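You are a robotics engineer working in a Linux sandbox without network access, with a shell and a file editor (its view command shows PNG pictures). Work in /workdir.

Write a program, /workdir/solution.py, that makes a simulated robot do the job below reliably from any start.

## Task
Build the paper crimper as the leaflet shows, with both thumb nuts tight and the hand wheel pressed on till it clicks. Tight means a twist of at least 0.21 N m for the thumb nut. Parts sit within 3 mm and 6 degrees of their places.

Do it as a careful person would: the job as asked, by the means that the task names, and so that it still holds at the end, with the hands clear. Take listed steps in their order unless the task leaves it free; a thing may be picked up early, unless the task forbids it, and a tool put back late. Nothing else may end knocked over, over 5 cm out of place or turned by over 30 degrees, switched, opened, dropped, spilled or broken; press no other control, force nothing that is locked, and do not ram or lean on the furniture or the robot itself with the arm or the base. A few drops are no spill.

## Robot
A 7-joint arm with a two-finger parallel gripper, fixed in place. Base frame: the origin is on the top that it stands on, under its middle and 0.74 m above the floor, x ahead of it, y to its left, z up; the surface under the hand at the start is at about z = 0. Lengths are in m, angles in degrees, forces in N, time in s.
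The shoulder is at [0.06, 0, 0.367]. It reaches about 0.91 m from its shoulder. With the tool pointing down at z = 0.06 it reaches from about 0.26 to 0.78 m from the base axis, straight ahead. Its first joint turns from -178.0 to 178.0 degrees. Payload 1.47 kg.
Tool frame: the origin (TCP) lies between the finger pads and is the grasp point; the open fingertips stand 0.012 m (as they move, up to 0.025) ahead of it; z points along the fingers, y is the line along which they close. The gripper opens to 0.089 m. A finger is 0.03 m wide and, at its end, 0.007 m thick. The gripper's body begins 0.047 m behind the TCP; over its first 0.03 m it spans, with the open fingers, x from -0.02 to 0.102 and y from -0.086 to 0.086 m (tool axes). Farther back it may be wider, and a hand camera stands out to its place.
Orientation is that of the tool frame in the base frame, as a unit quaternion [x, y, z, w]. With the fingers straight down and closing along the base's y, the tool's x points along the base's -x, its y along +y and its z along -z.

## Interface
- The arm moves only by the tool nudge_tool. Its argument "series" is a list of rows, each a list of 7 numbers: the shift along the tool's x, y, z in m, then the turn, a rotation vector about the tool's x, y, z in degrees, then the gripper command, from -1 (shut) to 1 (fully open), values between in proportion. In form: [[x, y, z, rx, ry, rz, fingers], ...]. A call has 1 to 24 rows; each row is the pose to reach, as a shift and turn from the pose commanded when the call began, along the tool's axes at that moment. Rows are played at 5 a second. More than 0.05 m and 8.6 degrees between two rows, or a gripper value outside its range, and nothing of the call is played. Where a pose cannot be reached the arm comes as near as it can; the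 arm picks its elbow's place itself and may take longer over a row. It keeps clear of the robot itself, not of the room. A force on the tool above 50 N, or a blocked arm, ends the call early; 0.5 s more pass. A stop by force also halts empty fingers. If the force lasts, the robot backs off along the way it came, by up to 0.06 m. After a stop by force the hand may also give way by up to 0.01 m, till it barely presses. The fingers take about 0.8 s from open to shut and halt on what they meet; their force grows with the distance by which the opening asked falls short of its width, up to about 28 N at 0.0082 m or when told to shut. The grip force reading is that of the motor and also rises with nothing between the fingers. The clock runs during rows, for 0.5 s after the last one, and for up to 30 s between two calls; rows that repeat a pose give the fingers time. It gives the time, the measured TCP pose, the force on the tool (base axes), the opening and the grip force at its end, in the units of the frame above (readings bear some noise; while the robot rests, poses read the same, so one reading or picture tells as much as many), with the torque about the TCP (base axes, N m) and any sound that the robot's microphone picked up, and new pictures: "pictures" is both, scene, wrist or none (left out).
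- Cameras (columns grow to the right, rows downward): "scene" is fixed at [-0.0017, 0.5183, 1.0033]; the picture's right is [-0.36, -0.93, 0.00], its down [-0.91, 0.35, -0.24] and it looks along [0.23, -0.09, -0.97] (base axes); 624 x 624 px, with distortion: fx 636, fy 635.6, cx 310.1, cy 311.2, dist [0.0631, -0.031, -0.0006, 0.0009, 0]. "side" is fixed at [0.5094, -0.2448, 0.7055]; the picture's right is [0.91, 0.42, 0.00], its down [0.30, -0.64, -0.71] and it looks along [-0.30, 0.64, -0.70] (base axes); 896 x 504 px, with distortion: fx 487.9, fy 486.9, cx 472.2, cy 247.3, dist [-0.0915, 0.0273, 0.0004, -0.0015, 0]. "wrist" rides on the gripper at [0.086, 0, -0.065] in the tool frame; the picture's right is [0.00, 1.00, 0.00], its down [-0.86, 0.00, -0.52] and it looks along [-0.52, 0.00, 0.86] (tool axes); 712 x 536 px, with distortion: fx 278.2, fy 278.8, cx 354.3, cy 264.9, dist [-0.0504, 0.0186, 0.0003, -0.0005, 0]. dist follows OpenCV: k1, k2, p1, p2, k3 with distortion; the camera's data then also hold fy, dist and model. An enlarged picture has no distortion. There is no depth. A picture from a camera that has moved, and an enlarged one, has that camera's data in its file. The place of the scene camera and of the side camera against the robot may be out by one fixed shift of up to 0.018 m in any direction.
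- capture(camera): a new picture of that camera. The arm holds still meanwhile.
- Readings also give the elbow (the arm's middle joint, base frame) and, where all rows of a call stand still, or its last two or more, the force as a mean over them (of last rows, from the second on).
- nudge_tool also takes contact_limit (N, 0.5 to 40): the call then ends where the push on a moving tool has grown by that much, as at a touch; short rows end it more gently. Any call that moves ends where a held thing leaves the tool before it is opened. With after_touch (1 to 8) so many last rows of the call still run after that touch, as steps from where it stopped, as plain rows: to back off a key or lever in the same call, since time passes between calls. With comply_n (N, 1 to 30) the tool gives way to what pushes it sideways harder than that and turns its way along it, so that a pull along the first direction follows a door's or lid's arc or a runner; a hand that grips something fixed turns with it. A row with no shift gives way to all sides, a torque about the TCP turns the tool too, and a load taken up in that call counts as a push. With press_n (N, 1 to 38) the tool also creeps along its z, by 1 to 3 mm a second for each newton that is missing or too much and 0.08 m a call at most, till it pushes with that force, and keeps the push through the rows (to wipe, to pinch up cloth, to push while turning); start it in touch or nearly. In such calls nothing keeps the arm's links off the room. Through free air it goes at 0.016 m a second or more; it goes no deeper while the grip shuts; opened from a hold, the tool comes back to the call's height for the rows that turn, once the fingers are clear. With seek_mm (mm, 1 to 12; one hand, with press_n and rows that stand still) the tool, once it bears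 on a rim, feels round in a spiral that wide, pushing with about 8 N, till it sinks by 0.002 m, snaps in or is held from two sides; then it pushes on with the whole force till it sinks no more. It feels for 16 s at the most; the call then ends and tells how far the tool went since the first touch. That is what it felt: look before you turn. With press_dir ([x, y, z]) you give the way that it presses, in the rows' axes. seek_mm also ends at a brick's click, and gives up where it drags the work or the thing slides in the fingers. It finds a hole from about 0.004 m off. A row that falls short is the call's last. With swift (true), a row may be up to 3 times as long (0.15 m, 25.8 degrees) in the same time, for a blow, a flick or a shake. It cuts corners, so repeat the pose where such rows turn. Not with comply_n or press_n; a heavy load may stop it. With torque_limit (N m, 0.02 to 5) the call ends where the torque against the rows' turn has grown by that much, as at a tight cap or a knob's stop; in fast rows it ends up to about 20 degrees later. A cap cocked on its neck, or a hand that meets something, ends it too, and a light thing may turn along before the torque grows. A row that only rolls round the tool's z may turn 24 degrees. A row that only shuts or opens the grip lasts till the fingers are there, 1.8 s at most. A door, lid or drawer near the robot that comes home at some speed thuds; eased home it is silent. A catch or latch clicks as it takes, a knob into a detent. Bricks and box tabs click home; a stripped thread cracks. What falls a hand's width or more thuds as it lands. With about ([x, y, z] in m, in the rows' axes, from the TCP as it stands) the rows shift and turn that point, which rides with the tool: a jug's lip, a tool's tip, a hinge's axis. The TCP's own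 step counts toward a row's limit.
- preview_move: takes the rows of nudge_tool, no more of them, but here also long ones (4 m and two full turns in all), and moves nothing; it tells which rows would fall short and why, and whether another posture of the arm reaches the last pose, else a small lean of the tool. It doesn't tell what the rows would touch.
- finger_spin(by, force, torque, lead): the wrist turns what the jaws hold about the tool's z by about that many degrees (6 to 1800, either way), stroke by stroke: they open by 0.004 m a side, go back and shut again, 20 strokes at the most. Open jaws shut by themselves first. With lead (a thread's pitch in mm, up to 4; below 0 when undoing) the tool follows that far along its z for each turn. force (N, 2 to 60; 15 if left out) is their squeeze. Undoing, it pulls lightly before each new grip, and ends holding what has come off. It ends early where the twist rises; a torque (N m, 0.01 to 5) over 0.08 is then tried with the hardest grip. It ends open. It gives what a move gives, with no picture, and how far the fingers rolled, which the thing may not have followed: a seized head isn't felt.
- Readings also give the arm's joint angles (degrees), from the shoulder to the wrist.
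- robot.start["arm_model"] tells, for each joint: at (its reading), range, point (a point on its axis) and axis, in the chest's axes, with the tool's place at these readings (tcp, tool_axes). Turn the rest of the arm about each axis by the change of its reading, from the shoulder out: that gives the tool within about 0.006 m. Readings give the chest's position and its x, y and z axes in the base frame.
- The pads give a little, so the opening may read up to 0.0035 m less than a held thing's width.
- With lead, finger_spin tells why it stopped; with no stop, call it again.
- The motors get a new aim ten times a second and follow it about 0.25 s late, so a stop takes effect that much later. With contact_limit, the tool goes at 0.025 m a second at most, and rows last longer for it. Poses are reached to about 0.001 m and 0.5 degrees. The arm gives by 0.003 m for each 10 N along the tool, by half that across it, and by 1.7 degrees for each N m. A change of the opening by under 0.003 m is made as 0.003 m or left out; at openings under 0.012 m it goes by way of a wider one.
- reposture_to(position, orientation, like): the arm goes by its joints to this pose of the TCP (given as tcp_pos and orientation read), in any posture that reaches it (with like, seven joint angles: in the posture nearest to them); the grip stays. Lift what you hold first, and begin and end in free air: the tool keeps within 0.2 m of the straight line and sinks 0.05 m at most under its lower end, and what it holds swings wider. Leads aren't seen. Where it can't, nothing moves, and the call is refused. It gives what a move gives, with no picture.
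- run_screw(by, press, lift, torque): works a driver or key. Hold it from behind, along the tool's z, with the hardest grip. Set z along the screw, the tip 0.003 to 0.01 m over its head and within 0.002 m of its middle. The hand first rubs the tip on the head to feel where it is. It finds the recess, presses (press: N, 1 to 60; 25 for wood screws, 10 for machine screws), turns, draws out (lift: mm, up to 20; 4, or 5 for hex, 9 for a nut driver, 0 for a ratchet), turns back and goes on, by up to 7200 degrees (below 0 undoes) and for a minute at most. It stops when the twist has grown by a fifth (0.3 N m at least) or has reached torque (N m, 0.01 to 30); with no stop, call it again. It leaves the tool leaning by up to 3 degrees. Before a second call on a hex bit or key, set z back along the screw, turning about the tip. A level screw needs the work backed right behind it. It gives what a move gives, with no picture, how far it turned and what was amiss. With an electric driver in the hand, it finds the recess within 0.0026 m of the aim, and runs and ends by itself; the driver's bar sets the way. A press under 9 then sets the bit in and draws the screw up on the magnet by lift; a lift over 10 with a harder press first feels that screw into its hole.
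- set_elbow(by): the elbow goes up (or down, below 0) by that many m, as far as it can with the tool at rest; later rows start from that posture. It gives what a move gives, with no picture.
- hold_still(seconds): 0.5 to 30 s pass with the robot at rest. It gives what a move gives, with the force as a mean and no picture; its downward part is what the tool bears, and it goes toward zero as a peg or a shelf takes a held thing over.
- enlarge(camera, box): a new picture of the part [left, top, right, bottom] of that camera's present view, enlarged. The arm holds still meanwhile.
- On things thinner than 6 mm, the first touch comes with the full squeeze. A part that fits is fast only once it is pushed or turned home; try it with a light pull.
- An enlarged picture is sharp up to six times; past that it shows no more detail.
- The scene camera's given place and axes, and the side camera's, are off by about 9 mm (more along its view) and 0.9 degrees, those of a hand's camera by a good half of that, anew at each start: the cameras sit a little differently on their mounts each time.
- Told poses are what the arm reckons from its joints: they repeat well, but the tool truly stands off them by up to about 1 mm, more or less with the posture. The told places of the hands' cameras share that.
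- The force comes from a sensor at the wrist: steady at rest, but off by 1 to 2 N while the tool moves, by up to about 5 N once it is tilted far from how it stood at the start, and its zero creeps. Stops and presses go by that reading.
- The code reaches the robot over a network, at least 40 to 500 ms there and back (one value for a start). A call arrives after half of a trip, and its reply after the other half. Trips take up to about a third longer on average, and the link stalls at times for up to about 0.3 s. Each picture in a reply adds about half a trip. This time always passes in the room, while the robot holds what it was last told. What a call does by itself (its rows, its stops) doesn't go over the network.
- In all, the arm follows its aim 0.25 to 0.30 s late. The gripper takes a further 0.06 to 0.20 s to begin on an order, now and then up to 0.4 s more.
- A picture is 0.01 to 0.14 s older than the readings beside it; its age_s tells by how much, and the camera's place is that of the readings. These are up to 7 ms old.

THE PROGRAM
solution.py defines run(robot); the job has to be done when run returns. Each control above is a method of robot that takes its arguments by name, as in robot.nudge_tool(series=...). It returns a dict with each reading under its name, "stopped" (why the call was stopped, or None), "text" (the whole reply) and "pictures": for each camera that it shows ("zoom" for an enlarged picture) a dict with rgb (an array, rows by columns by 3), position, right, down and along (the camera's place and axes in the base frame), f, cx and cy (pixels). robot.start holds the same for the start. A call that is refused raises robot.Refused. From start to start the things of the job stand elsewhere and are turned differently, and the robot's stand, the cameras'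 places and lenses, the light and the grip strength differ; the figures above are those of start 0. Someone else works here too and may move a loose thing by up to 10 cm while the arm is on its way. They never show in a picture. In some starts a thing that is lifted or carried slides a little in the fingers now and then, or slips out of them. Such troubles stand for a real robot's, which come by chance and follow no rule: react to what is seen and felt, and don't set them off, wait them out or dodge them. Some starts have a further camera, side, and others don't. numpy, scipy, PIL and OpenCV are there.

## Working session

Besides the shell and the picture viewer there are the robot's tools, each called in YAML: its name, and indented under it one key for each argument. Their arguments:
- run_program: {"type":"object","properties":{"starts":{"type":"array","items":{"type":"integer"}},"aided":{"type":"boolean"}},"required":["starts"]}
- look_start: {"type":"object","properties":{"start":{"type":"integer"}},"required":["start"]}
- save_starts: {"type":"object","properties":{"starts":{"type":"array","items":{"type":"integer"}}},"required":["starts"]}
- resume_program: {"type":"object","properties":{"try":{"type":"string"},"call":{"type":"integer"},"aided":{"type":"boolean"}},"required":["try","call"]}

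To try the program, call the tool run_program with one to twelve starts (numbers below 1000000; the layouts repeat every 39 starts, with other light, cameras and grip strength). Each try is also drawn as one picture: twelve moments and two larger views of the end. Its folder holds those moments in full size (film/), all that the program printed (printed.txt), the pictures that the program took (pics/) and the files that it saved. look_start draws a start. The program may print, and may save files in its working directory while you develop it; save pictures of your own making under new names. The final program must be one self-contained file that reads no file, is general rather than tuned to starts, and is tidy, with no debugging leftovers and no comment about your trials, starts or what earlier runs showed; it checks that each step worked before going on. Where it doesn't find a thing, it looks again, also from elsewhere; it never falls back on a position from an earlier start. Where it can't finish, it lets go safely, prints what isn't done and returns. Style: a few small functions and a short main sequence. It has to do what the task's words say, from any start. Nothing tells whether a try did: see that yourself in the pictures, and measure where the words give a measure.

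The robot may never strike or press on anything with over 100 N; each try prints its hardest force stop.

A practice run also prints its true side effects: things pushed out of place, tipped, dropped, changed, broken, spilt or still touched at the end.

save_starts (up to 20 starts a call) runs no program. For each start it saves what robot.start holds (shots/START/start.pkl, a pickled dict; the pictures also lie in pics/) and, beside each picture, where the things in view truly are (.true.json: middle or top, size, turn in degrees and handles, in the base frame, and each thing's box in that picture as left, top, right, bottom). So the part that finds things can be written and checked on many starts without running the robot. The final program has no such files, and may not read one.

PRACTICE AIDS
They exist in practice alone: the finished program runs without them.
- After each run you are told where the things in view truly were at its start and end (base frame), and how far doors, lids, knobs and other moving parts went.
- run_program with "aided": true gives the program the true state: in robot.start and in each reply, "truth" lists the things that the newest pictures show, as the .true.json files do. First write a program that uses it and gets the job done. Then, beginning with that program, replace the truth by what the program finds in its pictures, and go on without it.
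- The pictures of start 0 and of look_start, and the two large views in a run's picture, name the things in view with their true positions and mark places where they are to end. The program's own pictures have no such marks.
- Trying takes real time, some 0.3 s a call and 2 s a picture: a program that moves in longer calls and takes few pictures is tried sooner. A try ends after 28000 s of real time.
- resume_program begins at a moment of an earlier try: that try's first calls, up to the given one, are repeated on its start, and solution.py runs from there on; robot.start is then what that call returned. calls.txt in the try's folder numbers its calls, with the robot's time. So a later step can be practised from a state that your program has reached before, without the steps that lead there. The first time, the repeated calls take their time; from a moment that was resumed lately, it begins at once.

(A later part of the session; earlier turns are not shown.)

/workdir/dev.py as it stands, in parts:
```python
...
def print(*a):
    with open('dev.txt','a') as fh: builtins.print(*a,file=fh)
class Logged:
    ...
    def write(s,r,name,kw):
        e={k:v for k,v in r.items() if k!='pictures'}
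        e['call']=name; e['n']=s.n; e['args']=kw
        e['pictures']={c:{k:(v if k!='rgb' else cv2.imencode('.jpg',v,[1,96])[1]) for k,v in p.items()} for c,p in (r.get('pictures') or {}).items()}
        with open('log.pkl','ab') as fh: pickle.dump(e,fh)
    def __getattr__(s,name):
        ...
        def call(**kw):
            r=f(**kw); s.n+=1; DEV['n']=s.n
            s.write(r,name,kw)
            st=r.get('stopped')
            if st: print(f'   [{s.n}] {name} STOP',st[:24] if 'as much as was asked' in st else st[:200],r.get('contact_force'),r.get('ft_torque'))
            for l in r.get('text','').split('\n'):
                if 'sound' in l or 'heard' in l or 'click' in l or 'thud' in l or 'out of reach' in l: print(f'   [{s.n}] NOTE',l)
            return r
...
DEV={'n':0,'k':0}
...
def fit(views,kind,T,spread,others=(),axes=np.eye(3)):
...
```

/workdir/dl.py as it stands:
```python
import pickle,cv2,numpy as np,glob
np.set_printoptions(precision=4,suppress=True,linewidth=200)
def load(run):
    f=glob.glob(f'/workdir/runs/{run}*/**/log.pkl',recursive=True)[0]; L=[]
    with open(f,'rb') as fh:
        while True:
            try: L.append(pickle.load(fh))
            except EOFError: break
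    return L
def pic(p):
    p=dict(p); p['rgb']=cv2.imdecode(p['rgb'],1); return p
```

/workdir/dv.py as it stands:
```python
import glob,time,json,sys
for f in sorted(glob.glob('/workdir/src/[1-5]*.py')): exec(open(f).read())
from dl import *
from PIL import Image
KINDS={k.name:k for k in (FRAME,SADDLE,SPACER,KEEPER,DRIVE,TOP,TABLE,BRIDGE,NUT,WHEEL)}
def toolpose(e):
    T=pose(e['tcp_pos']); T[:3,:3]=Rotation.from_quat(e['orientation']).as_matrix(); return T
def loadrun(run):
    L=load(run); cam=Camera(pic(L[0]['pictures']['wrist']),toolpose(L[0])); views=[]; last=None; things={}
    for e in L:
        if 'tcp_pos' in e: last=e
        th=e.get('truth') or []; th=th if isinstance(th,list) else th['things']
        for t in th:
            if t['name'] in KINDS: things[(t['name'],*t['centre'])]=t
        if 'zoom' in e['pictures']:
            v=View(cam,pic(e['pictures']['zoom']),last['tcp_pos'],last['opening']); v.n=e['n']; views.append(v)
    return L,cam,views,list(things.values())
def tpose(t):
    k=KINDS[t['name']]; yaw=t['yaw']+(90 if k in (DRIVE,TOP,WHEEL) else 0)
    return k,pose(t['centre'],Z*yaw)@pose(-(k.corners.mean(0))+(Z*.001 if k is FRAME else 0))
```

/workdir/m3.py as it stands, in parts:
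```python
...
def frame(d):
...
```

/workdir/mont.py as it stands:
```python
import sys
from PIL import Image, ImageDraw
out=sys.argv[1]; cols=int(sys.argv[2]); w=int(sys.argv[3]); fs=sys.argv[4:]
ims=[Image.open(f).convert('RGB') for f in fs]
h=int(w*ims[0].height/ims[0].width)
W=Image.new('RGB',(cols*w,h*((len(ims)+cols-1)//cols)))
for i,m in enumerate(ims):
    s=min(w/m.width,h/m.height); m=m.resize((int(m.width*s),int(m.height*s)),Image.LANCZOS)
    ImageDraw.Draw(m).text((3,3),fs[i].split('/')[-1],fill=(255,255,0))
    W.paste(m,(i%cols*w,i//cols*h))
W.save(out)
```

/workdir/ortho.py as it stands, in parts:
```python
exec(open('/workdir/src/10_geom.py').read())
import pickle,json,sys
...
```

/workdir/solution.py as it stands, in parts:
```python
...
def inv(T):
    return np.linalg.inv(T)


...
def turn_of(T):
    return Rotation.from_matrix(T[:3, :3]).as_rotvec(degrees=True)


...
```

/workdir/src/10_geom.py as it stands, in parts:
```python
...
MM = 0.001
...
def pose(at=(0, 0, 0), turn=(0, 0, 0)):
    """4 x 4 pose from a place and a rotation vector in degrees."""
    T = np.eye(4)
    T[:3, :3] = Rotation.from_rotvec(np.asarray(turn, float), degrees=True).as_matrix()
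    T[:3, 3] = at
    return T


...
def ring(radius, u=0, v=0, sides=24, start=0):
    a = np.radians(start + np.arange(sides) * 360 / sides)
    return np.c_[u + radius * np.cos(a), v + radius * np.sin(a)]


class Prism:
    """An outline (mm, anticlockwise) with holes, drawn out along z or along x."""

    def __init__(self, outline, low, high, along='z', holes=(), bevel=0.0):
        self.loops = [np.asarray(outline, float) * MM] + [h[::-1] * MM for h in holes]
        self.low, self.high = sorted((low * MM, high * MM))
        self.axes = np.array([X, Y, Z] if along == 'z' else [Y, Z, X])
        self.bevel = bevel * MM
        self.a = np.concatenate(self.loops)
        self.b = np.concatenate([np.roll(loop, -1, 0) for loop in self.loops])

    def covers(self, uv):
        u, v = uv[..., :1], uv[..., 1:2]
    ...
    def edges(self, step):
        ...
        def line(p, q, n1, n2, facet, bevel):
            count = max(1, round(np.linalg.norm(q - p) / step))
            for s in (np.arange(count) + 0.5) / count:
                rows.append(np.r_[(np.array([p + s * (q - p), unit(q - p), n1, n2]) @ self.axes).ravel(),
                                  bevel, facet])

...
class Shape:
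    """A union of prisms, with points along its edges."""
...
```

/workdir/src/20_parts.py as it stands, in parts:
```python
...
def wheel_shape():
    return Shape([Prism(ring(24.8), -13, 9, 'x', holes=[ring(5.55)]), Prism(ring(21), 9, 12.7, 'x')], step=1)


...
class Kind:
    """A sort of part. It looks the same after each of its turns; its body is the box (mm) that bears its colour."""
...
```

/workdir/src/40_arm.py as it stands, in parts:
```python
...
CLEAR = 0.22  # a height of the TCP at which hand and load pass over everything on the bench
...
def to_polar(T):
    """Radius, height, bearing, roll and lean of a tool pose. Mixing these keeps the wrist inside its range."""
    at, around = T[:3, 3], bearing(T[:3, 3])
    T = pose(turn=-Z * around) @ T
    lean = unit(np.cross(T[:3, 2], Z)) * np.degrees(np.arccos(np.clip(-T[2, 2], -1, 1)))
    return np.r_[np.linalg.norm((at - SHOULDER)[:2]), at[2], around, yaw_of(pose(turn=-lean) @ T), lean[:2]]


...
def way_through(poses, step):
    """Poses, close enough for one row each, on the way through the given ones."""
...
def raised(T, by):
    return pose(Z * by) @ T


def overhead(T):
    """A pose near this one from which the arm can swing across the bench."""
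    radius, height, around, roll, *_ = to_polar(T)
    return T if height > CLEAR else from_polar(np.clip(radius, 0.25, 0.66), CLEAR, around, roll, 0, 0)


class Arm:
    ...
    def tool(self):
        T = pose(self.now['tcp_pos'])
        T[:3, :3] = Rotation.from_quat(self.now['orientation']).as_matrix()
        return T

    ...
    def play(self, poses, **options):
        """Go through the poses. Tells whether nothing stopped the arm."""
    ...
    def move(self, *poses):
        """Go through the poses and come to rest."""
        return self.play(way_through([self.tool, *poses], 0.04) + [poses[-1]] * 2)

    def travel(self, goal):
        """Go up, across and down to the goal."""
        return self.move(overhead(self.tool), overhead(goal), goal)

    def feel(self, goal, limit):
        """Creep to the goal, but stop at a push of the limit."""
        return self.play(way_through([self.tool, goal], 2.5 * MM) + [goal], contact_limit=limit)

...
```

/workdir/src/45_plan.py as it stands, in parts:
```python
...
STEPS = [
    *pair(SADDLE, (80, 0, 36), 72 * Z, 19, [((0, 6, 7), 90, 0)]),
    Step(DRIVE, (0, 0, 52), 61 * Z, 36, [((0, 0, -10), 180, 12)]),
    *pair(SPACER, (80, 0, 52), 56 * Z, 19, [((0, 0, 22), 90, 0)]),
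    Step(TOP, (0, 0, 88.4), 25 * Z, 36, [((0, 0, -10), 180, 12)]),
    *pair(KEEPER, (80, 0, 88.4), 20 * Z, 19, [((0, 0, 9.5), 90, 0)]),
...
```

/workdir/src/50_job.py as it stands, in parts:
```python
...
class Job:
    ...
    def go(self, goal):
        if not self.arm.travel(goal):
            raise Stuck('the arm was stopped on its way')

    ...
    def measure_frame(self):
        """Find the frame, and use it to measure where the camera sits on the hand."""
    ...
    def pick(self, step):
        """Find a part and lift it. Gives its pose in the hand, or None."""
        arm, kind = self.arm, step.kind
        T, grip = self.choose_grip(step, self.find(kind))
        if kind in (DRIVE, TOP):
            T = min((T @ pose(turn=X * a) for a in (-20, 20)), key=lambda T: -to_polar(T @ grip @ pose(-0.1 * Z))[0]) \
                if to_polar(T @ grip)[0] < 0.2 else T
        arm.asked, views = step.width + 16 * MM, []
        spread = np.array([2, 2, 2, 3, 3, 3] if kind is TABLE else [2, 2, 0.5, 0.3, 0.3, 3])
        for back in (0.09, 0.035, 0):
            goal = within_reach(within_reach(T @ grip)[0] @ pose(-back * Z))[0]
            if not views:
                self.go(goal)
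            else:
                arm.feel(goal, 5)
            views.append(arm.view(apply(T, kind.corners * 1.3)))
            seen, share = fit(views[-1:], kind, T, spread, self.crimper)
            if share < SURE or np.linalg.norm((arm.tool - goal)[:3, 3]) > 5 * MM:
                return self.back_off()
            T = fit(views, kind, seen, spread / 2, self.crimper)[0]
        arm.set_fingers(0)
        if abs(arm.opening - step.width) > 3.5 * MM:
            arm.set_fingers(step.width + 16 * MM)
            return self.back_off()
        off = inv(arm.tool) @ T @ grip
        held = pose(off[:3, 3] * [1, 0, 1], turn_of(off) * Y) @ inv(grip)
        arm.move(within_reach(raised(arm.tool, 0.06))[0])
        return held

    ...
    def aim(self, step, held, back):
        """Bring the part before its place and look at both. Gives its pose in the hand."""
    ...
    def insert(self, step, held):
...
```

View /workdir/runs/015_start53/film.png

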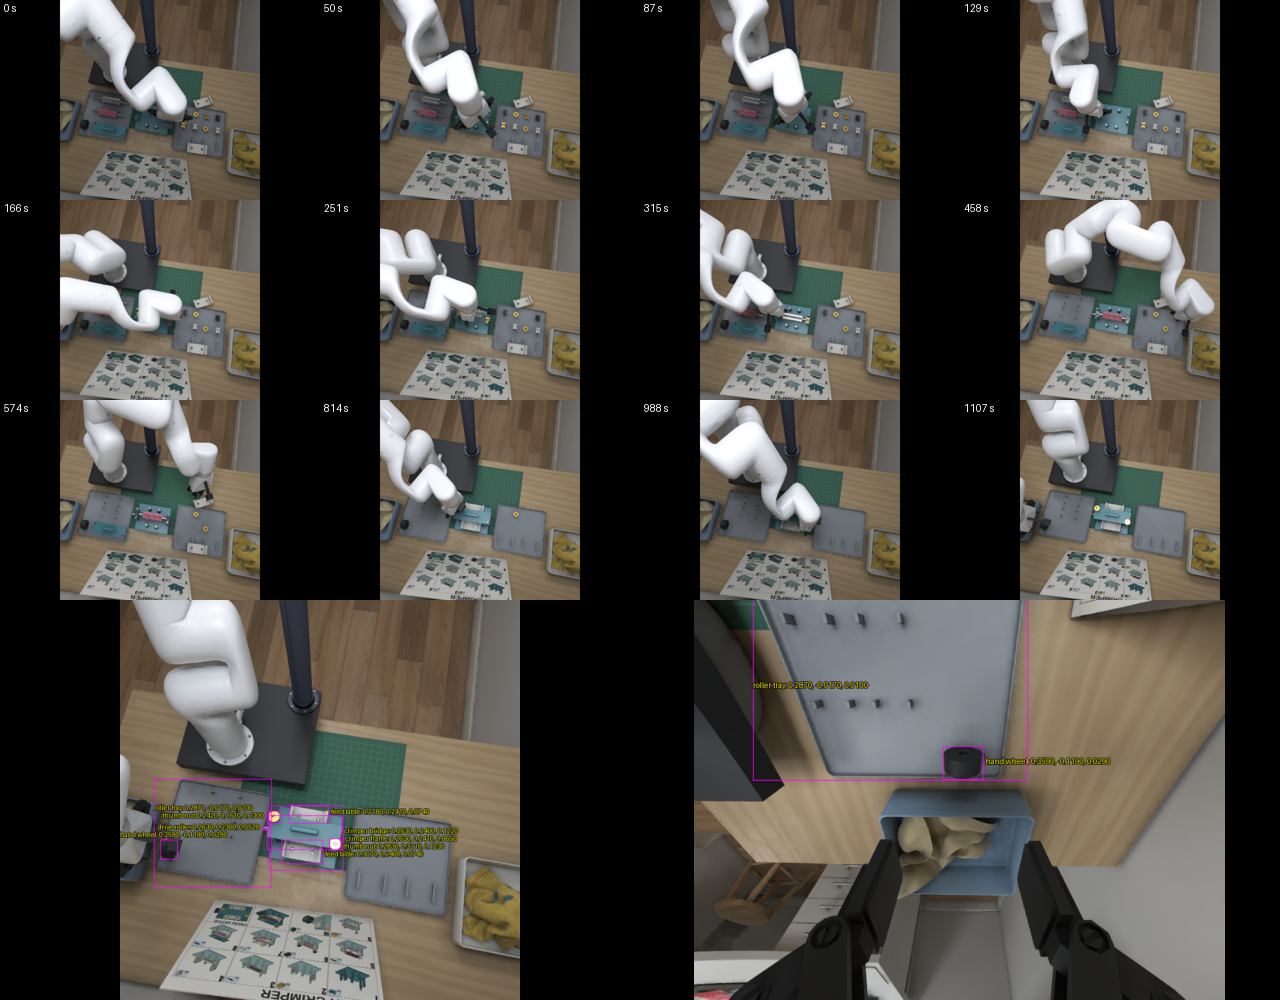

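```bash
cd /workdir && grep -n "wheel" runs/015_start53/dev.txt | sed -n '1,16p' | cut -c1-110 | awk '$5>0.45 || NR>12'; python3 mont.py /tmp/m.png 3 600 runs/015_start53/fit{262,268,275}.jpg; python3 - <<'E'
exec(open('/workdir/dv.py').read())
L=load('015_start53'); last=0; rows=0; comp=0; spin=0; feel=0
for e in L[1:]:
    if 'clock' not in e: continue
    dt=e['clock']-last; last=e['clock']
    if e['call']=='finger_spin': spin+=dt; continue
    r=len(e['args']['series'])*.2+.5
    if 'contact_limit' in e['args']: feel+=min(r,dt)
    else: rows+=min(r,dt)
    comp+=max(0,dt-r)
print('rows',rows,'feel',feel,'between',comp,'spin',spin)
print([(e['n'],int(e['joint angles'][0]),int(e['joint angles'][2]),int(e['joint angles'][3])) for e in L if 'joint angles' in e][::5])
E
```

```text
378:   [353] f222 wheel 0.15 by [ 0.  -0.  -0.  -0.  -0.  -0.1] at [ 197.7 -220.3   27.8] -51.0
379:   [354] f223 wheel 0.22 by [ 1.   2.2 -0.  -0.   0.   1. ] at [ 65.  235.3  27.8] -73.9
380:   [354] f224 wheel 0.15 by [-4.7 -5.8  0.2 -0.   0.   2.3] at [ 59.3 227.4  28. ] -42.6
381:   [354] f225 wheel 0.24 by [ 4.7  2.3 -0.1 -0.  -0.  -0.2] at [ 68.7 235.4  27.7] -15.1
rows 422.900000000001 feel 170.29999999999993 between 295.2999999999994 spin 218.80000000000007
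[(0, 49, 6, 139), (9, 4, 9, 140), (19, -44, -12, 155), (28, 3, 38, 143), (39, 42, 34, 106), (47, 9, 34, 169), (53, 1, 43, 168), (63, 26, 31, 124), (70, -29, 84, 143), (77, -16, 67, 141), (83, -59, 140, 152), (103, -123, 75, 163), (111, -64, 89, 161), (117, -69, 98, 162), (127, 24, 42, 113), (135, -88, 114, 167), (141, -71, 122, 149), (151, 38, 44, 84), (158, -25, 78, 140), (164, -114, 115, 139), (174, -131, 128, 167), (181, -64, 92, 164), (187, -62, 143, 152), (197, -72, 141, 90), (204, -90, 117, 167), (211, -84, 108, 168), (219, -56, 129, 135), (227, -41, 102, 140), (234, -18, 71, 143), (243, -63, 150, 134), (251, -102, 136, 164), (257, -102, 139, 164), (268, -85, 143, 111), (275, -65, 124, 149), (281, -100, 154, 140), (291, -85, 75, 158), (298, -81, 127, 160), (307, -88, 154, 102), (315, -105, 136, 171), (321, -108, 139, 172), (327, -57, 124, 137), (337, 17, 58, 118), (344, 24, 29, 145), (349, 27, 28, 142), (363, 15, -31, 156), (371, 16, -32, 156), (379, 17, -34, 156), (387, 18, -34, 156)]
```

View /tmp/m.png

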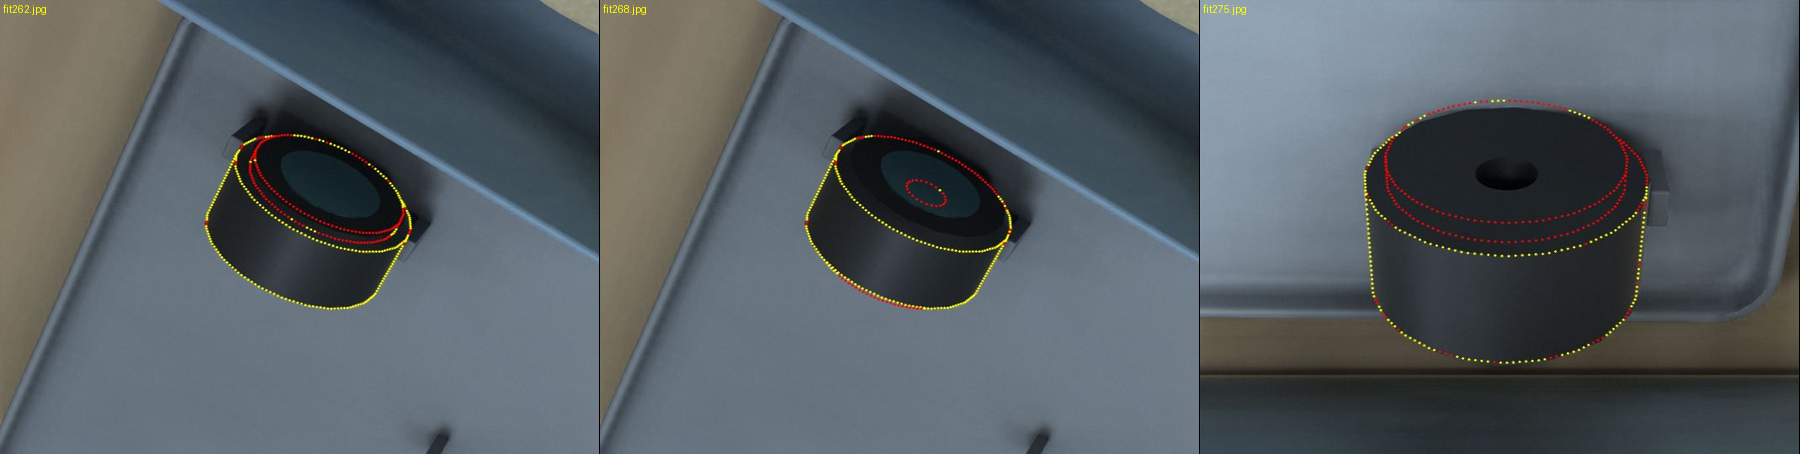

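```bash
cd /workdir && python3 - <<'E'
p='/workdir/src/10_geom.py'; s=open(p).read()
s=s.replace('''drawn out along z or along x."""

    def __init__(self, outline, low, high, along='z', holes=(), bevel=0.0):''','''drawn out along z or along x.
    The edges of a faint one show only as a silhouette."""

    def __init__(self, outline, low, high, along='z', holes=(), bevel=0.0, faint=False):''')
s=s.replace("self.bevel = bevel * MM\n","self.bevel, self.faint = bevel * MM, faint\n").replace("bevel, facet])","bevel, facet or self.faint])")
open(p,'w').write(s)
E
python3 - <<'E'
exec(open('/workdir/dv.py').read())
L=load('015_start78')
for e in L[-12:]:
    if 'joint angles' in e: print(e['n'],e['tcp_pos'],e['joint angles'],e['elbow'],e['stopped'])
L,cam,views,things=loadrun('015_start53')
vs=[v for v in views if v.n in (359,367,375)]
T=pose([.3585,-.1183,.0282],Z*-90.6)
for r in (13,14,15):
  for xc in (12,12.7,13.2):
    sh=Shape([Prism(ring(24.8),-13,9,'x',holes=[ring(5.55)]),Prism(ring(21),5,xc-.1,'x',faint=True),Prism(ring(r),11,xc,'x')],step=1)
    k=Kind('w w',sh,'black',1)
    print(r,xc,[round(fit([v],k,T@pose(turn=Z*f),[4,4,4,.5,.5,3])[1],2) for v in vs[:2] for f in (0,180)])
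E
```

```text
99 [0.3793, -0.1167, 0.3305] [-128.0, 53.3, 124.6, 137.6, -41.8, 82.2, 37.9] [-0.04, -0.1979, 0.566] None
102 [0.2345, 0.0704, 0.1196] [-105.0, 68.0, 87.2, 165.7, -62.0, 69.0, -37.3] [0.04, -0.277, 0.475] None
104 [0.2182, 0.0824, 0.0699] [-96.6, 66.0, 71.6, 165.7, -74.8, 60.8, -32.5] [0.078, -0.2781, 0.4709] None
106 [0.2072, 0.0906, 0.0379] [-90.8, 67.5, 61.2, 164.7, -85.5, 57.0, -27.7] [0.102, -0.281, 0.4561] None
108 [0.2065, 0.0907, 0.0381] [-90.4, 67.4, 61.3, 164.7, -85.3, 57.1, -27.3] [0.1038, -0.28, 0.4562] None
109 [0.2059, 0.0904, 0.0974] [-110.4, 107.2, 73.9, 168.2, -85.7, 102.6, -24.4] [0.0109, -0.276, 0.2673] None
110 [0.2072, 0.0914, 0.0988] [-109.8, 107.3, 74.3, 168.0, -85.3, 102.7, -24.0] [0.014, -0.2759, 0.2661] None
13 12 [np.float64(0.61), np.float64(0.77), np.float64(0.6), np.float64(0.79)]
13 12.7 [np.float64(0.67), np.float64(0.72), np.float64(0.68), np.float64(0.72)]
13 13.2 [np.float64(0.71), np.float64(0.69), np.float64(0.72), np.float64(0.7)]
14 12 [np.float64(0.83), np.float64(0.77), np.float64(0.86), np.float64(0.79)]
14 12.7 [np.float64(0.81), np.float64(0.72), np.float64(0.81), np.float64(0.72)]
14 13.2 [np.float64(0.76), np.float64(0.69), np.float64(0.77), np.float64(0.7)]
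15 12 [np.float64(0.64), np.float64(0.77), np.float64(0.65), np.float64(0.79)]
15 12.7 [np.float64(0.7), np.float64(0.72), np.float64(0.7), np.float64(0.72)]
15 13.2 [np.float64(0.66), np.float64(0.69), np.float64(0.68), np.float64(0.7)]
```

```bash
cd /workdir && python3 - <<'E'
p='/workdir/src/20_parts.py'; s=open(p).read()
s=s.replace("Prism(ring(21), 9, 12.7, 'x')], step=1)","Prism(ring(21), 5, 11.8, 'x', faint=True),\n                  Prism(ring(14), 11, 12.2, 'x')], step=1)")
open(p,'w').write(s)
p='/workdir/src/40_arm.py'; s=open(p).read()
s=s.replace('''        """Go up, across and down to the goal."""
        return self.move(overhead(self.tool), overhead(goal), goal)
''','''        """Go up, across with the elbow upright, and down to the goal."""
        above = overhead(goal)
        if self.tool[2, 3] < CLEAR - 0.01 and not self.move(overhead(self.tool)):
            return False
        _, _, around, roll, *_ = to_polar(above)
        self.now = self.robot.reposture_to(position=above[:3, 3].tolist(), like=[around, 10, 0, 120, 0, 55, -roll],
                                           orientation=Rotation.from_matrix(above[:3, :3]).as_quat().tolist())
        return not self.now['stopped'] and self.move(goal)
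''')
open(p,'w').write(s)
p='/workdir/src/45_plan.py'; s=open(p).read()
s=s.replace("(0, 0, -10), 180, 12","(0, 0, -7.5), 180, 12"); open(p,'w').write(s)
p='/workdir/src/50_job.py'; s=open(p).read()
s=s.replace("step.width + 16 * MM","step.width + 14 * MM"); open(p,'w').write(s)
p='/workdir/dev.py'; s=open(p).read()
s=s.replace("            st=r.get('stopped')\n","            st=r.get('stopped')\n            if name=='reposture_to': print(f'   [{s.n}] repost t={r[\"clock\"]-DEV.get(\"t\",0):.1f}',np.round(r['joint angles']),np.round(np.array(r['tcp_pos'])-kw['position'],4)*1000)\n            DEV['t']=r.get('clock',DEV.get('t',0))\n")
open(p,'w').write(s)
E
cat > x4.py <<'E'

def run(robot):
    job = Job(robot); arm=job.arm
    job.measure_frame()
    step=STEPS[0]; held=job.pick(step)
    if held is None: held=job.pick(step)
    job.go(overhead(job.frame@pose(step.entry)@step.place@inv(held)))
    sg=1 if robot.start['tcp_pos'][1]>0.25 else -1
    for off in ((1,0),(0,1),(2,0),(0,2),(1.5,1.5)):
        held=job.aim(step,held,8*MM)
        for m in range(4):
            goal=job.frame@pose(np.r_[off,0]*MM*sg)@step.place@inv(held)
            arm.move(raised(goal,0.076)); t=arm.now['clock']; e0=(inv(job.frame@step.place)@arm.tool@held)[:3,3]*1000
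            if m==0: arm.feel(raised(goal,0.06),12)
            if m==1: arm.play(way_through([arm.tool,raised(goal,0.06)],2*MM),comply_n=1.5,contact_limit=12)
            if m==2:
                arm.feel(raised(goal,0.06),3); arm.play([arm.tool]*4,press_n=9,seek_mm=3)
            if m==3:
                arm.feel(raised(goal,0.06),3); arm.play([arm.tool]*6,press_n=7,comply_n=1)
            e=inv(job.frame@step.place)@arm.tool@held
            print('TEST',off,m,e0.round(1),'->',(e[:3,3]*1000).round(1),turn_of(e).round(1),arm.now['contact_force'],round(arm.now['clock']-t,1),[l for l in arm.now['text'].split('\n') if ':' not in l or 'seek' in l or 'touch' in l][:2])
            arm.move(raised(arm.tool,0.078-e[2,3]))
    job.insert(step,held)
    for step in STEPS[1:3]:
        held=job.pick(step)
        if held is None: held=job.pick(step)
        job.insert(step,held)
E
cat src/*.py x4.py dev.py > solution.py
```

```text
(no output)
```

run_program:
  starts: [78,53,47,40]
  aided: true

```text
start 78: the program ran to its end; ended at 526 s after 315 calls; force stops 0; side effects: none; picture: runs/016_start78/film.png
truly, at the start (base frame, m): crimper frame middle [0.242, 0.335, 0.065], turned -94.0 degrees; brass saddle middle [0.2, 0.63, 0.012], turned -90.0 degrees; brass saddle middle [0.27, 0.51, 0.012], turned -90.0 degrees; white spacer middle [0.27, 0.69, 0.022], turned -90.0 degrees; white spacer middle [0.27, 0.57, 0.022], turned -90.0 degrees; black keeper middle [0.2, 0.51, 0.013], turned -90.0 degrees; black keeper middle [0.2, 0.69, 0.013], turned -90.0 degrees; drive roller middle [0.201, 0.084, 0.022], turned 180.0 degrees; top roller middle [0.274, 0.095, 0.022], turned 180.0 degrees; feed table middle [0.359, 0.568, 0.022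], turned 54.0 degrees; feed table middle [0.112, 0.712, 0.017], turned 45.0 degrees; crimper bridge middle [0.36, 0.117, 0.018], turned -90.0 degrees; thumb nut middle [0.27, 0.63, 0.012], turned 180.0 degrees; thumb nut middle [0.2, 0.57, 0.012], turned 180.0 degrees; hand wheel middle [0.358, -0.014, 0.029], turned 180.0 degrees; crimper leaflet middle [0.556, 0.377, 0.133], turned -83.0 degrees
truly, at the end (base frame, m): crimper frame middle [0.24, 0.332, 0.065], turned -95.0 degrees; brass saddle middle [0.247, 0.412, 0.044], turned 85.0 degrees; brass saddle middle [0.234, 0.252, 0.044], turned -95.0 degrees; white spacer middle [0.27, 0.69, 0.022], turned -90.0 degrees; white spacer middle [0.27, 0.57, 0.022], turned -90.0 degrees; black keeper middle [0.2, 0.51, 0.013], turned -90.0 degrees; black keeper middle [0.2, 0.69, 0.013], turned -90.0 degrees; drive roller middle [0.201, 0.084, 0.022], turned 180.0 degrees; top roller middle [0.274, 0.095, 0.022], turned 180.0 degrees; feed table middle [0.359, 0.568, 0.022], turned 54.0 degrees; feed table middle [0.112, 0.712, 0.017], turned 45.0 degrees; crimper bridge middle [0.36, 0.117, 0.018], turned -90.0 degrees; thumb nut middle [0.27, 0.63, 0.012], turned 180.0 degrees; thumb nut middle [0.2, 0.57, 0.012], turned 180.0 degrees; hand wheel middle [0.358, -0.014, 0.029], turned 180.0 degrees; roller tray middle [0.285, 0.087, 0.01], turned -90.0 degrees
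    raise LinAlgError('%d-dimensional array given. Array must be '
            'at least two-dimensional' % a.ndim)
numpy.linalg.LinAlgError: 0-dimensional array given. Array must be at least two-dimensional

start 53: the program ran to its end; ended at 415 s after 235 calls; force stops 3, the hardest at 50 N; side effects: none; picture: runs/016_start53/film.png
truly, at the start (base frame, m): crimper frame middle [0.263, 0.241, 0.065], turned -90.0 degrees; brass saddle middle [0.2, 0.53, 0.012], turned -90.0 degrees; brass saddle middle [0.27, 0.41, 0.012], turned -90.0 degrees; white spacer middle [0.27, 0.59, 0.022], turned -90.0 degrees; white spacer middle [0.27, 0.47, 0.022], turned -90.0 degrees; black keeper middle [0.2, 0.41, 0.013], turned -90.0 degrees; black keeper middle [0.2, 0.59, 0.013], turned -90.0 degrees; drive roller middle [0.202, -0.019, 0.022], turned 179.0 degrees; top roller middle [0.275, -0.009, 0.022], turned 179.0 degrees; feed table middle [0.124, 0.499, 0.017], turned -63.0 degrees; feed table middle [0.381, 0.496, 0.022], turned -88.0 degrees; crimper bridge middle [0.362, 0.012, 0.018], turned -91.0 degrees; thumb nut middle [0.27, 0.53, 0.012], turned 180.0 degrees; thumb nut middle [0.2, 0.47, 0.012], turned 180.0 degrees; hand wheel middle [0.358, -0.119, 0.029], turned 179.0 degrees; bearing tray middle [0.28, 0.5, 0.006], turned -90.0 degrees
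truly, at the end (base frame, m): crimper frame middle [0.262, 0.24, 0.065], turned -91.0 degrees; brass saddle middle [0.263, 0.32, 0.044], turned 89.0 degrees; brass saddle middle [0.262, 0.16, 0.044], turned -91.0 degrees; white spacer middle [0.27, 0.59, 0.022], turned -90.0 degrees; white spacer middle [0.27, 0.47, 0.022], turned -90.0 degrees; black keeper middle [0.2, 0.41, 0.013], turned -90.0 degrees; black keeper middle [0.2, 0.59, 0.013], turned -90.0 degrees; drive roller middle [0.263, 0.229, 0.052], turned 179.0 degrees; top roller middle [0.275, -0.009, 0.022], turned 179.0 degrees; feed table middle [0.124, 0.499, 0.017], turned -63.0 degrees; feed table middle [0.381, 0.496, 0.022], turned -88.0 degrees; crimper bridge middle [0.362, 0.012, 0.018], turned -91.0 degrees; thumb nut middle [0.27, 0.53, 0.012], turned 180.0 degrees; thumb nut middle [0.2, 0.47, 0.012], turned 180.0 degrees; hand wheel middle [0.358, -0.119, 0.029], turned 179.0 degrees; crimper leaflet middle [0.552, 0.246, 0.133], turned -87.0 degrees

start 47: the program ran to its end; ended at 292 s after 170 calls; force stops 0; side effects: none; picture: runs/016_start47/film.png
truly, at the start (base frame, m): crimper frame middle [0.398, 0.079, 0.065], turned -129.0 degrees; brass saddle middle [0.587, 0.304, 0.012], turned -135.0 degrees; brass saddle middle [0.552, 0.17, 0.012], turned -135.0 degrees; white spacer middle [0.679, 0.297, 0.022], turned -135.0 degrees; white spacer middle [0.594, 0.212, 0.022], turned -135.0 degrees; black keeper middle [0.502, 0.219, 0.013], turned -135.0 degrees; black keeper middle [0.629, 0.346, 0.013], turned -135.0 degrees; drive roller middle [0.196, -0.081, 0.022], turned 134.0 degrees; top roller middle [0.254, -0.126, 0.022], turned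 134.0 degrees; feed table middle [0.572, 0.392, 0.017], turned 59.0 degrees; feed table middle [0.625, 0.119, 0.022], turned -106.0 degrees; crimper bridge middle [0.33, -0.173, 0.018], turned -136.0 degrees; thumb nut middle [0.636, 0.255, 0.012], turned 135.0 degrees; thumb nut middle [0.544, 0.262, 0.012], turned 135.0 degrees; hand wheel middle [0.234, -0.262, 0.029], turned 134.0 degrees; bearing tray middle [0.622, 0.226, 0.006], turned -135.0 degrees
truly, at the end (base frame, m): crimper frame middle [0.398, 0.079, 0.065], turned -129.0 degrees; brass saddle middle [0.347, 0.017, 0.044], turned -129.0 degrees; brass saddle middle [0.563, 0.15, 0.012], turned -127.0 degrees; white spacer middle [0.679, 0.297, 0.022], turned -135.0 degrees; white spacer middle [0.594, 0.212, 0.022], turned -135.0 degrees; black keeper middle [0.502, 0.219, 0.013], turned -135.0 degrees; black keeper middle [0.629, 0.346, 0.013], turned -135.0 degrees; drive roller middle [0.196, -0.081, 0.022], turned 134.0 degrees; top roller middle [0.254, -0.126, 0.022], turned 134.0 degrees; feed table middle [0.572, 0.392, 0.017], turned 59.0 degrees; feed table middle [0.625, 0.119, 0.022], turned -106.0 degrees; crimper bridge middle [0.33, -0.173, 0.018], turned -136.0 degrees; thumb nut middle [0.636, 0.255, 0.012], turned 135.0 degrees; thumb nut middle [0.544, 0.262, 0.012], turned 135.0 degrees; hand wheel middle [0.234, -0.262, 0.029], turned 134.0 degrees; bearing tray middle [0.622, 0.226, 0.006], turned -135.0 degrees
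, in run
    job.insert(step,held)
    ~~~~~~~~~~^^^^^^^^^^^
  File "solution.py", line 782, in insert
    self.go(overhead(before))
    ~~~~~~~^^^^^^^^^^^^^^^^^^
  File "solution.py", line 670, in go
    raise Stuck('the arm was stopped on its way')
<run_path>.Stuck: the arm was stopped on its way

start 40: the program ran to its end; ended at 461 s after 245 calls; force stops 0; side effects: none; picture: runs/016_start40/film.png
truly, at the start (base frame, m): crimper frame middle [0.234, 0.351, 0.065], turned -93.0 degrees; brass saddle middle [0.2, 0.63, 0.012], turned -90.0 degrees; brass saddle middle [0.27, 0.51, 0.012], turned -90.0 degrees; white spacer middle [0.27, 0.69, 0.022], turned -90.0 degrees; white spacer middle [0.27, 0.57, 0.022], turned -90.0 degrees; black keeper middle [0.2, 0.51, 0.013], turned -90.0 degrees; black keeper middle [0.2, 0.69, 0.013], turned -90.0 degrees; drive roller middle [0.192, 0.085, 0.022], turned -179.0 degrees; top roller middle [0.265, 0.097, 0.022], turned -179.0 degrees; feed table middle [0.363, 0.683, 0.022], turned -56.0 degrees; feed table middle [0.368, 0.319, 0.01], turned 78.0 degrees; crimper bridge middle [0.35, 0.121, 0.018], turned -89.0 degrees; thumb nut middle [0.27, 0.63, 0.012], turned 180.0 degrees; thumb nut middle [0.2, 0.57, 0.012], turned 180.0 degrees; hand wheel middle [0.351, -0.009, 0.029], turned -179.0 degrees; bearing tray middle [0.28, 0.6, 0.006], turned -90.0 degrees
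truly, at the end (base frame, m): crimper frame middle [0.232, 0.35, 0.065], turned -95.0 degrees; brass saddle middle [0.239, 0.43, 0.044], turned 85.0 degrees; brass saddle middle [0.226, 0.27, 0.044], turned -95.0 degrees; white spacer middle [0.27, 0.69, 0.022], turned -90.0 degrees; white spacer middle [0.27, 0.57, 0.022], turned -90.0 degrees; black keeper middle [0.2, 0.51, 0.013], turned -90.0 degrees; black keeper middle [0.2, 0.69, 0.013], turned -90.0 degrees; drive roller middle [0.232, 0.34, 0.052], turned 175.0 degrees; top roller middle [0.265, 0.097, 0.022], turned -179.0 degrees; feed table middle [0.363, 0.683, 0.022], turned -56.0 degrees; feed table middle [0.368, 0.319, 0.01], turned 78.0 degrees; crimper bridge middle [0.35, 0.121, 0.018], turned -89.0 degrees; thumb nut middle [0.27, 0.63, 0.012], turned -180.0 degrees; thumb nut middle [0.2, 0.57, 0.012], turned -180.0 degrees; hand wheel middle [0.352, -0.009, 0.029], turned -179.0 degrees; roller tray middle [0.276, 0.09, 0.01], turned -89.0 degrees
```

```bash
cd /workdir; for s in 78 53 40; do echo == $s; grep "^TEST" runs/016_start$s/dev.txt | cut -c1-125; done; grep -h "real" runs/016*/dev.txt; echo; grep "repost" runs/016_start53/dev.txt | awk 'NR%3==0' | cut -c1-110; grep "STOP" runs/016_start53/dev.txt | grep -v "the fo " | cut -c1-260; echo == 47;  grep -B8 -A3 "STOP.*\(left\|slip\|held\)" runs/016_start47/dev.txt | cut -c1-220 | tail -14
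```

```text
== 78
TEST (1, 0) 0 [ 1.2 -0.4 76.2] -> [ 0.9  0.1 59.8] [0.3 0.1 0.2] [0.4, 0.3, -0.4] 2.2 []
TEST (1, 0) 1 [ 1.6 -0.5 74.9] -> [ 0.8  0.2 61.2] [-0.2  0.2 -0.3] [0.6, 0.5, -0.6] 2.2 []
TEST (1, 0) 2 [ 0.9 -0.1 76. ] -> [ 1.6  0.5 -0.8] [-0.9  0.2  0.2] [7.0, 3.2, 12.1] 24.0 ['the tool went since the first tou
TEST (1, 0) 3 [ 2.5 -1.8 75.7] -> [ 2.6 -0.5 64.4] [-0.3  0.1  0.1] [0.5, 2.7, 0.4] 3.3 []
TEST (0, 1) 0 [ 0.4  0.8 75.7] -> [ 0.4  1.1 70.1] [-0.  -0.2  0.3] [-0.4, 0.2, -0.6] 1.7 []
TEST (0, 1) 1 [ 0.1  0.6 76.5] -> [ 0.4  0.8 59.5] [-0.  0. -0.] [0.0, -0.3, -0.5] 2.4 []
TEST (0, 1) 2 [ 0.1  1.4 76. ] -> [ 1.  -0.6  0.4] [-1.  -0.3  0.3] [-0.2, 0.5, 0.5] 19.7 ['the tool went since the first tou
TEST (0, 1) 3 [ 0.4  1.  76.2] -> [ 1.6 -1.2 64.8] [-0.2 -0.  -0.1] [0.2, 0.5, -0.3] 3.3 []
TEST (2, 0) 0 [ 2.2 -0.2 76.7] -> [ 1.2  1.1 59.8] [0.  0.2 0.2] [0.4, 3.1, 0.1] 2.2 []
TEST (2, 0) 1 [ 2.3  0.1 76.2] -> [ 1.   0.5 59.8] [ 0.   0.1 -0.3] [0.2, 1.5, -0.6] 2.4 []
TEST (2, 0) 2 [ 2.5 -0.5 76.1] -> [1.  0.2 0.7] [-0.5  0.6  0.2] [-0.1, 0.6, 0.6] 20.1 ['the tool went since the first touch:
TEST (2, 0) 3 [ 2.2 -0.1 76.4] -> [ 1.   0.2 54.6] [-0.2 -0.   0.2] [0.6, 0.7, -0.1] 3.6 []
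TEST (0, 2) 0 [-0.3  1.9 76. ] -> [-0.5  1.9 70.9] [-0.1 -0.1  0.3] [-0.4, -0.1, 0.5] 1.6 []
TEST (0, 2) 1 [ 0.3  1.9 75.7] -> [ 0.   1.6 70.9] [ 0.3 -0.1 -0.3] [-0.2, 0.2, 0.3] 1.7 []
TEST (0, 2) 2 [ 0.1  2.6 76.6] -> [0.6 0.7 0.7] [-0.3  0.   0.3] [0.2, 0.5, 0.4] 8.8 ['the tool went since the first touch: [
TEST (0, 2) 3 [-0.1  2.1 75.8] -> [ 0.8  1.5 66.3] [ 0.1 -0.1 -0.2] [0.6, 1.4, -0.5] 3.2 []
TEST (1.5, 1.5) 0 [ 1.1  1.6 76.5] -> [ 0.6  1.7 59.9] [-0.2  0.2  0.2] [-0.3, 3.3, 0.6] 2.2 []
TEST (1.5, 1.5) 1 [ 1.4  1.9 76.7] -> [ 0.8  1.7 59.2] [0.2 0.1 0.2] [0.4, 1.4, -0.4] 2.4 []
TEST (1.5, 1.5) 2 [ 1.8  2.1 76.6] -> [1.  1.5 0.9] [-0.2  0.1  0. ] [-0.8, 0.4, 0.9] 17.9 ['the tool went since the first to
TEST (1.5, 1.5) 3 [ 1.6  1.6 76.3] -> [ 1.2  1.5 57.8] [-0.2  0.1  0. ] [0.3, 1.3, -0.2] 3.3 []
== 53
TEST (1, 0) 0 [ 0.9  0.1 75.9] -> [ 0.4 -0.1 59.7] [ 0.2 -0.1 -0. ] [-1.8, 2.5, 0.5] 2.3 []
TEST (1, 0) 1 [ 0.9  0.2 76.2] -> [ 0.6 -0.1 69.5] [-0.  -0.1  0.2] [-0.3, 1.1, -1.3] 1.9 []
TEST (1, 0) 2 [ 0.2  0.6 76.2] -> [ 0.5 -1.  -0.3] [-1.4 -0.5  0.1] [0.6, 0.8, 0.0] 8.7 ['the tool went since the first touch
TEST (1, 0) 3 [ 1.3  0.1 75.7] -> [ 0.6 -1.1 63.7] [0.1 0.1 0.1] [1.6, 2.4, 0.3] 3.5 []
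TEST (0, 1) 0 [-0.3  0.8 75.9] -> [-0.3  0.2 69.6] [-0.2  0.3  0. ] [-0.6, 0.0, -0.4] 1.8 []
TEST (0, 1) 1 [ 0.   1.4 75.6] -> [ 0.4  0.1 69.7] [-0.1 -0.3  0.1] [-1.0, 0.0, -0.3] 1.8 []
TEST (0, 1) 2 [-0.5  0.6 75.8] -> [ 0.5 -0.2 -4. ] [-1.  -0.5  0.1] [0.4, 0.1, 0.6] 9.9 ['the tool went since the first touch
TEST (0, 1) 3 [-0.3  0.6 75.9] -> [-0.   0.6 50.4] [ 0.1 -0.3  0. ] [-0.3, 0.2, -0.8] 3.9 []
TEST (2, 0) 0 [ 1.2 -0.4 76.2] -> [ 1.2  0.2 70.3] [-0.   0.1  0. ] [-1.2, 2.3, 1.0] 1.9 []
TEST (2, 0) 1 [ 1.9  0.2 76.3] -> [ 2.1  0.7 70.8] [ 0.1 -0.1  0. ] [-0.4, -0.6, 1.7] 1.9 []
TEST (2, 0) 2 [ 2.7  0.3 76.4] -> [ 0.6 -1.5  1.5] [-0.2  0.2  0. ] [-0.8, 0.8, 2.3] 9.7 ['the tool went since the first touc
TEST (2, 0) 3 [ 1.7  0.2 76.3] -> [ 1.5 -1.1 69.5] [ 0.1 -0.1 -0.2] [-2.4, 1.0, 8.4] 3.6 []
TEST (0, 2) 0 [-0.4  2.2 76.1] -> [-0.4  1.9 71.1] [0.1 0.1 0.1] [-0.5, 0.2, 0.5] 1.7 []
TEST (0, 2) 1 [ 1.   1.8 75.8] -> [ 0.5  2.2 71.1] [ 0.2 -0.2  0.1] [-0.2, 0.2, 0.6] 1.5 []
TEST (0, 2) 2 [ 0.6  2.3 75.9] -> [ 0.6 -1.4 -0.2] [-1.1 -0.2 -0. ] [-0.3, 0.7, -0.9] 11.6 ['the tool went since the first to
TEST (0, 2) 3 [-0.1  1.8 76.1] -> [-0.5  3.3 71.2] [ 0.3  0.2 -0. ] [-0.3, 0.4, 6.9] 3.4 []
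TEST (1.5, 1.5) 0 [ 1.5  1.2 75.8] -> [ 0.9  2.4 71.2] [0.1 0.1 0. ] [-0.6, -0.1, 1.0] 1.8 []
TEST (1.5, 1.5) 1 [ 2.   2.2 76.5] -> [ 1.2  3.  71.2] [0.2 0.1 0.1] [-0.5, 0.1, 0.0] 1.9 []
TEST (1.5, 1.5) 2 [ 1.4  1.6 76.4] -> [ 0.3 -0.7 -0.5] [-0.5 -0.2  0. ] [-0.1, 0.2, -0.6] 10.5 ['the tool went since the firs
TEST (1.5, 1.5) 3 [ 1.1  1.  75.9] -> [ 0.4  2.3 71.3] [0.2 0.1 0.1] [-2.1, 0.4, 7.6] 3.5 []
== 40
TEST (1, 0) 0 [ 0.9  0.4 75.4] -> [ 0.5  0.  60.2] [ 0.1  0.  -0.1] [-0.6, 2.7, -0.2] 2.3 []
TEST (1, 0) 1 [ 1.3 -0.4 74.9] -> [ 0.4 -0.3 60.8] [-0.3  0.   0. ] [-0.6, 0.7, -0.2] 2.3 []
TEST (1, 0) 2 [ 1.3  0.4 75.7] -> [-0.  -1.3  0.3] [-0.3 -0.1 -0.1] [-0.6, -0.4, 0.5] 17.0 ['the tool went since the first to
TEST (1, 0) 3 [ 0.3 -0.4 75.8] -> [ 0.1 -0.7 59.2] [0.  0.3 0.2] [0.0, -0.1, -0.7] 3.5 []
TEST (0, 1) 0 [ 0.5  1.3 76.3] -> [ 0.2  0.7 59.5] [-0.  0.  0.] [0.1, -0.4, -0.4] 2.4 []
TEST (0, 1) 1 [-0.3  0.8 75.8] -> [-0.4  1.  70.7] [-0.  0.  0.] [-0.1, -0.8, -0.7] 1.7 []
TEST (0, 1) 2 [-0.7  1.2 76.4] -> [0.2 0.3 0.8] [-0.4  0.5  0.3] [-0.6, -1.0, 2.0] 14.0 ['the tool went since the first touch
TEST (0, 1) 3 [-0.6 -0.1 76.2] -> [ 0.2  0.5 44. ] [-0.1  0.2  0.2] [-0.3, -0.8, -0.7] 4.4 []
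TEST (2, 0) 0 [ 2.  -0.6 76. ] -> [ 0.3  0.9 60.7] [0.2 0.2 0.1] [0.1, 2.7, 0.3] 2.3 []
TEST (2, 0) 1 [ 1.7 -0.1 76. ] -> [ 0.4  0.3 59.5] [0.2 0.  0. ] [0.7, 0.7, -0.7] 2.6 []
TEST (2, 0) 2 [ 1.8 -0.5 75.9] -> [ 0.2 -0.4  1.1] [-0.6  0.1  1.2] [-0.6, 0.8, 1.1] 17.5 ['the tool went since the first tou
TEST (2, 0) 3 [ 1.4  0.  76. ] -> [ 0.3 -0.5 60.5] [-0.2  0.1  0. ] [0.2, 0.7, 0.0] 3.5 []
TEST (0, 2) 0 [-0.9  2.4 76.2] -> [-0.8  1.2 71.3] [ 0.   0.1 -0.2] [-2.2, 0.2, 2.1] 1.7 []
TEST (0, 2) 1 [-0.5  2.7 75.7] -> [-0.5  1.1 70.9] [0.1 0.  0.2] [-0.8, -1.0, 1.2] 1.7 []
TEST (0, 2) 2 [-0.2  2.1 75.9] -> [0.3 0.1 1.1] [ 0.  -0.5 -0.1] [0.9, -0.8, 0.7] 9.1 ['the tool went since the first touch: 
TEST (0, 2) 3 [-0.2  1.8 75.6] -> [ 0.5  0.1 65.6] [ 0.1 -0.1 -0.1] [0.9, 0.3, -0.8] 3.5 []
TEST (1.5, 1.5) 0 [ 1.3  0.8 75.2] -> [ 0.4  0.9 60.4] [-0.2  0.2 -0.1] [-1.3, 2.2, 0.3] 2.3 []
TEST (1.5, 1.5) 1 [ 0.2  1.5 76.2] -> [ 0.6  0.6 60.6] [ 0.1 -0.2 -0.1] [0.8, 1.9, 0.3] 2.5 []
TEST (1.5, 1.5) 2 [ 1.   1.8 76.1] -> [ 0.9 -2.   1. ] [ 0.2  0.1 -0.2] [0.0, -0.8, 0.1] 17.6 ['the tool went since the first
TEST (1.5, 1.5) 3 [ 1.1  1.6 75.8] -> [ 0.9  2.4 72.7] [ 0.4  0.3 -0.2] [0.9, -0.1, 4.2] 3.2 []
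real 893.1884181499481
real 580.9713361263275
real 801.5447618961334
real 1074.1760370731354

   [7] repost t=2.0 [ 23. -27.  31. 153.  36.  18. -26.] [ 0.1 -0.1  0.2]
   [16] repost t=2.1 [ -9. -26.  27. 154.  33.  17. -24.] [-0.1  0.  -0.3]
   [25] repost t=2.0 [-54. -26.  -0. 141.  -0.  64.   0.] [-0.3  0.2 -0.2]
   [35] repost t=5.4 [ 47. -11.  14. 143. -10.  58. 138.] [ 0.2 -0.1 -0. ]
   [44] repost t=2.1 [  51.  -24.   -2.  155.   -1.   49. -119.] [0.1 0.4 0.6]
   [61] repost t=1.9 [ 22. -35.  17. 166.  13.  49.  28.] [ 0.3 -0.6 -0.2]
   [169] repost t=3.5 [ 77.  22.  -2. 106.   1.  52.  74.] [-0.4  0.2 -0.4]
   [198] repost t=6.8 [-54. -26.  -1. 141.  -0.  64.   0.] [-0.5  0.   0.2]
   [214] repost t=4.6 [ -9. -38.  -1. 168.  -1.  49. -96.] [-0.5  0.3 -0.1]
   [73] nudge_tool STOP stopped in row 4: it sank and bears again, or is held from two sides; the commanded pose is now the measured one [0.6, 0.8, 0.0] [0.03, 0.01, 0.01]
   [89] nudge_tool STOP stopped in row 4: the force on the tool passed its limit at 50 N (the readings are from after the stop); the commanded pose is now the measured one [0.4, 0.1, 0.6] [0.0, -0.11, 0.02]
   [105] nudge_tool STOP stopped in row 4: the force on the tool passed its limit at 50 N (the readings are from after the stop); the commanded pose is now the measured one [-0.8, 0.8, 2.3] [-0.14, -0.16, 0.02]
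   [121] nudge_tool STOP stopped in row 4: it sank and bears again, or is held from two sides; the commanded pose is now the measured one [-0.3, 0.7, -0.9] [-0.11, -0.06, 0.01]
   [137] nudge_tool STOP stopped in row 4: it sank and bears again, or is held from two sides; the commanded pose is now the measured one [-0.1, 0.2, -0.6] [-0.05, -0.04, 0.0]
   [159] nudge_tool STOP stopped in row 8: the force on the tool passed its limit at 50 N (the readings are from after the stop); the commanded pose is now the measured one [-0.3, 0.6, -1.1] [-0.05, -0.04, 0.01]
== 47
TEST (0, 1) 3 [ 0.3 -0.8 75.8] -> [-0.   0.  54.9] [0.2 0.1 0. ] [0.0, -0.5, -0.4] 3.4 []
--
   [160] f31 saddle 0.96 by [-0.  0.  0. -0. -0.  0.] at [552.8 169.1   3. ] 45.0
   [161] repost t=3.6 [ 19.  17.  -1. 113.   0.  49.  63.] [ 0.3 -1.2  0.2]
   [163] f32 saddle 0.78 by [-1.3  1.2 -0.1  0.1  0.1  0.3] at [551.5 170.3   2.9] -134.8
   [163] f33 saddle 0.77 by [-0.  0. -0.  0.  0.  0.] at [551.5 170.3   2.9] -134.8
   [165] f34 saddle 0.77 by [-0.5  0.3 -0.1  0.   0.1 -0. ] at [551.  170.6   2.8] -134.8
   [165] f35 saddle 0.69 by [ 0.1  0.  -0.   0.   0.   0. ] at [551.1 170.6   2.8] -134.7
   [167] f36 saddle 0.80 by [-0.1  0.3  0.3 -0.  -0.1 -0.1] at [551.  170.9   3.1] -134.8
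   [167] f37 saddle 0.72 by [ 0.3 -0.3 -0.   0.   0.   0.1] at [551.2 170.5   3.1] -134.8
   [170] nudge_tool STOP stopped in row 4: the held thing left the tool; the commanded pose is now the measured one [-1.1, -0.4, -0.2] [0.05, -0.16, 0.02]
Traceback (most recent call last):
  File "solution.py", line 909, in run
    try: _run(Logged(robot))
```

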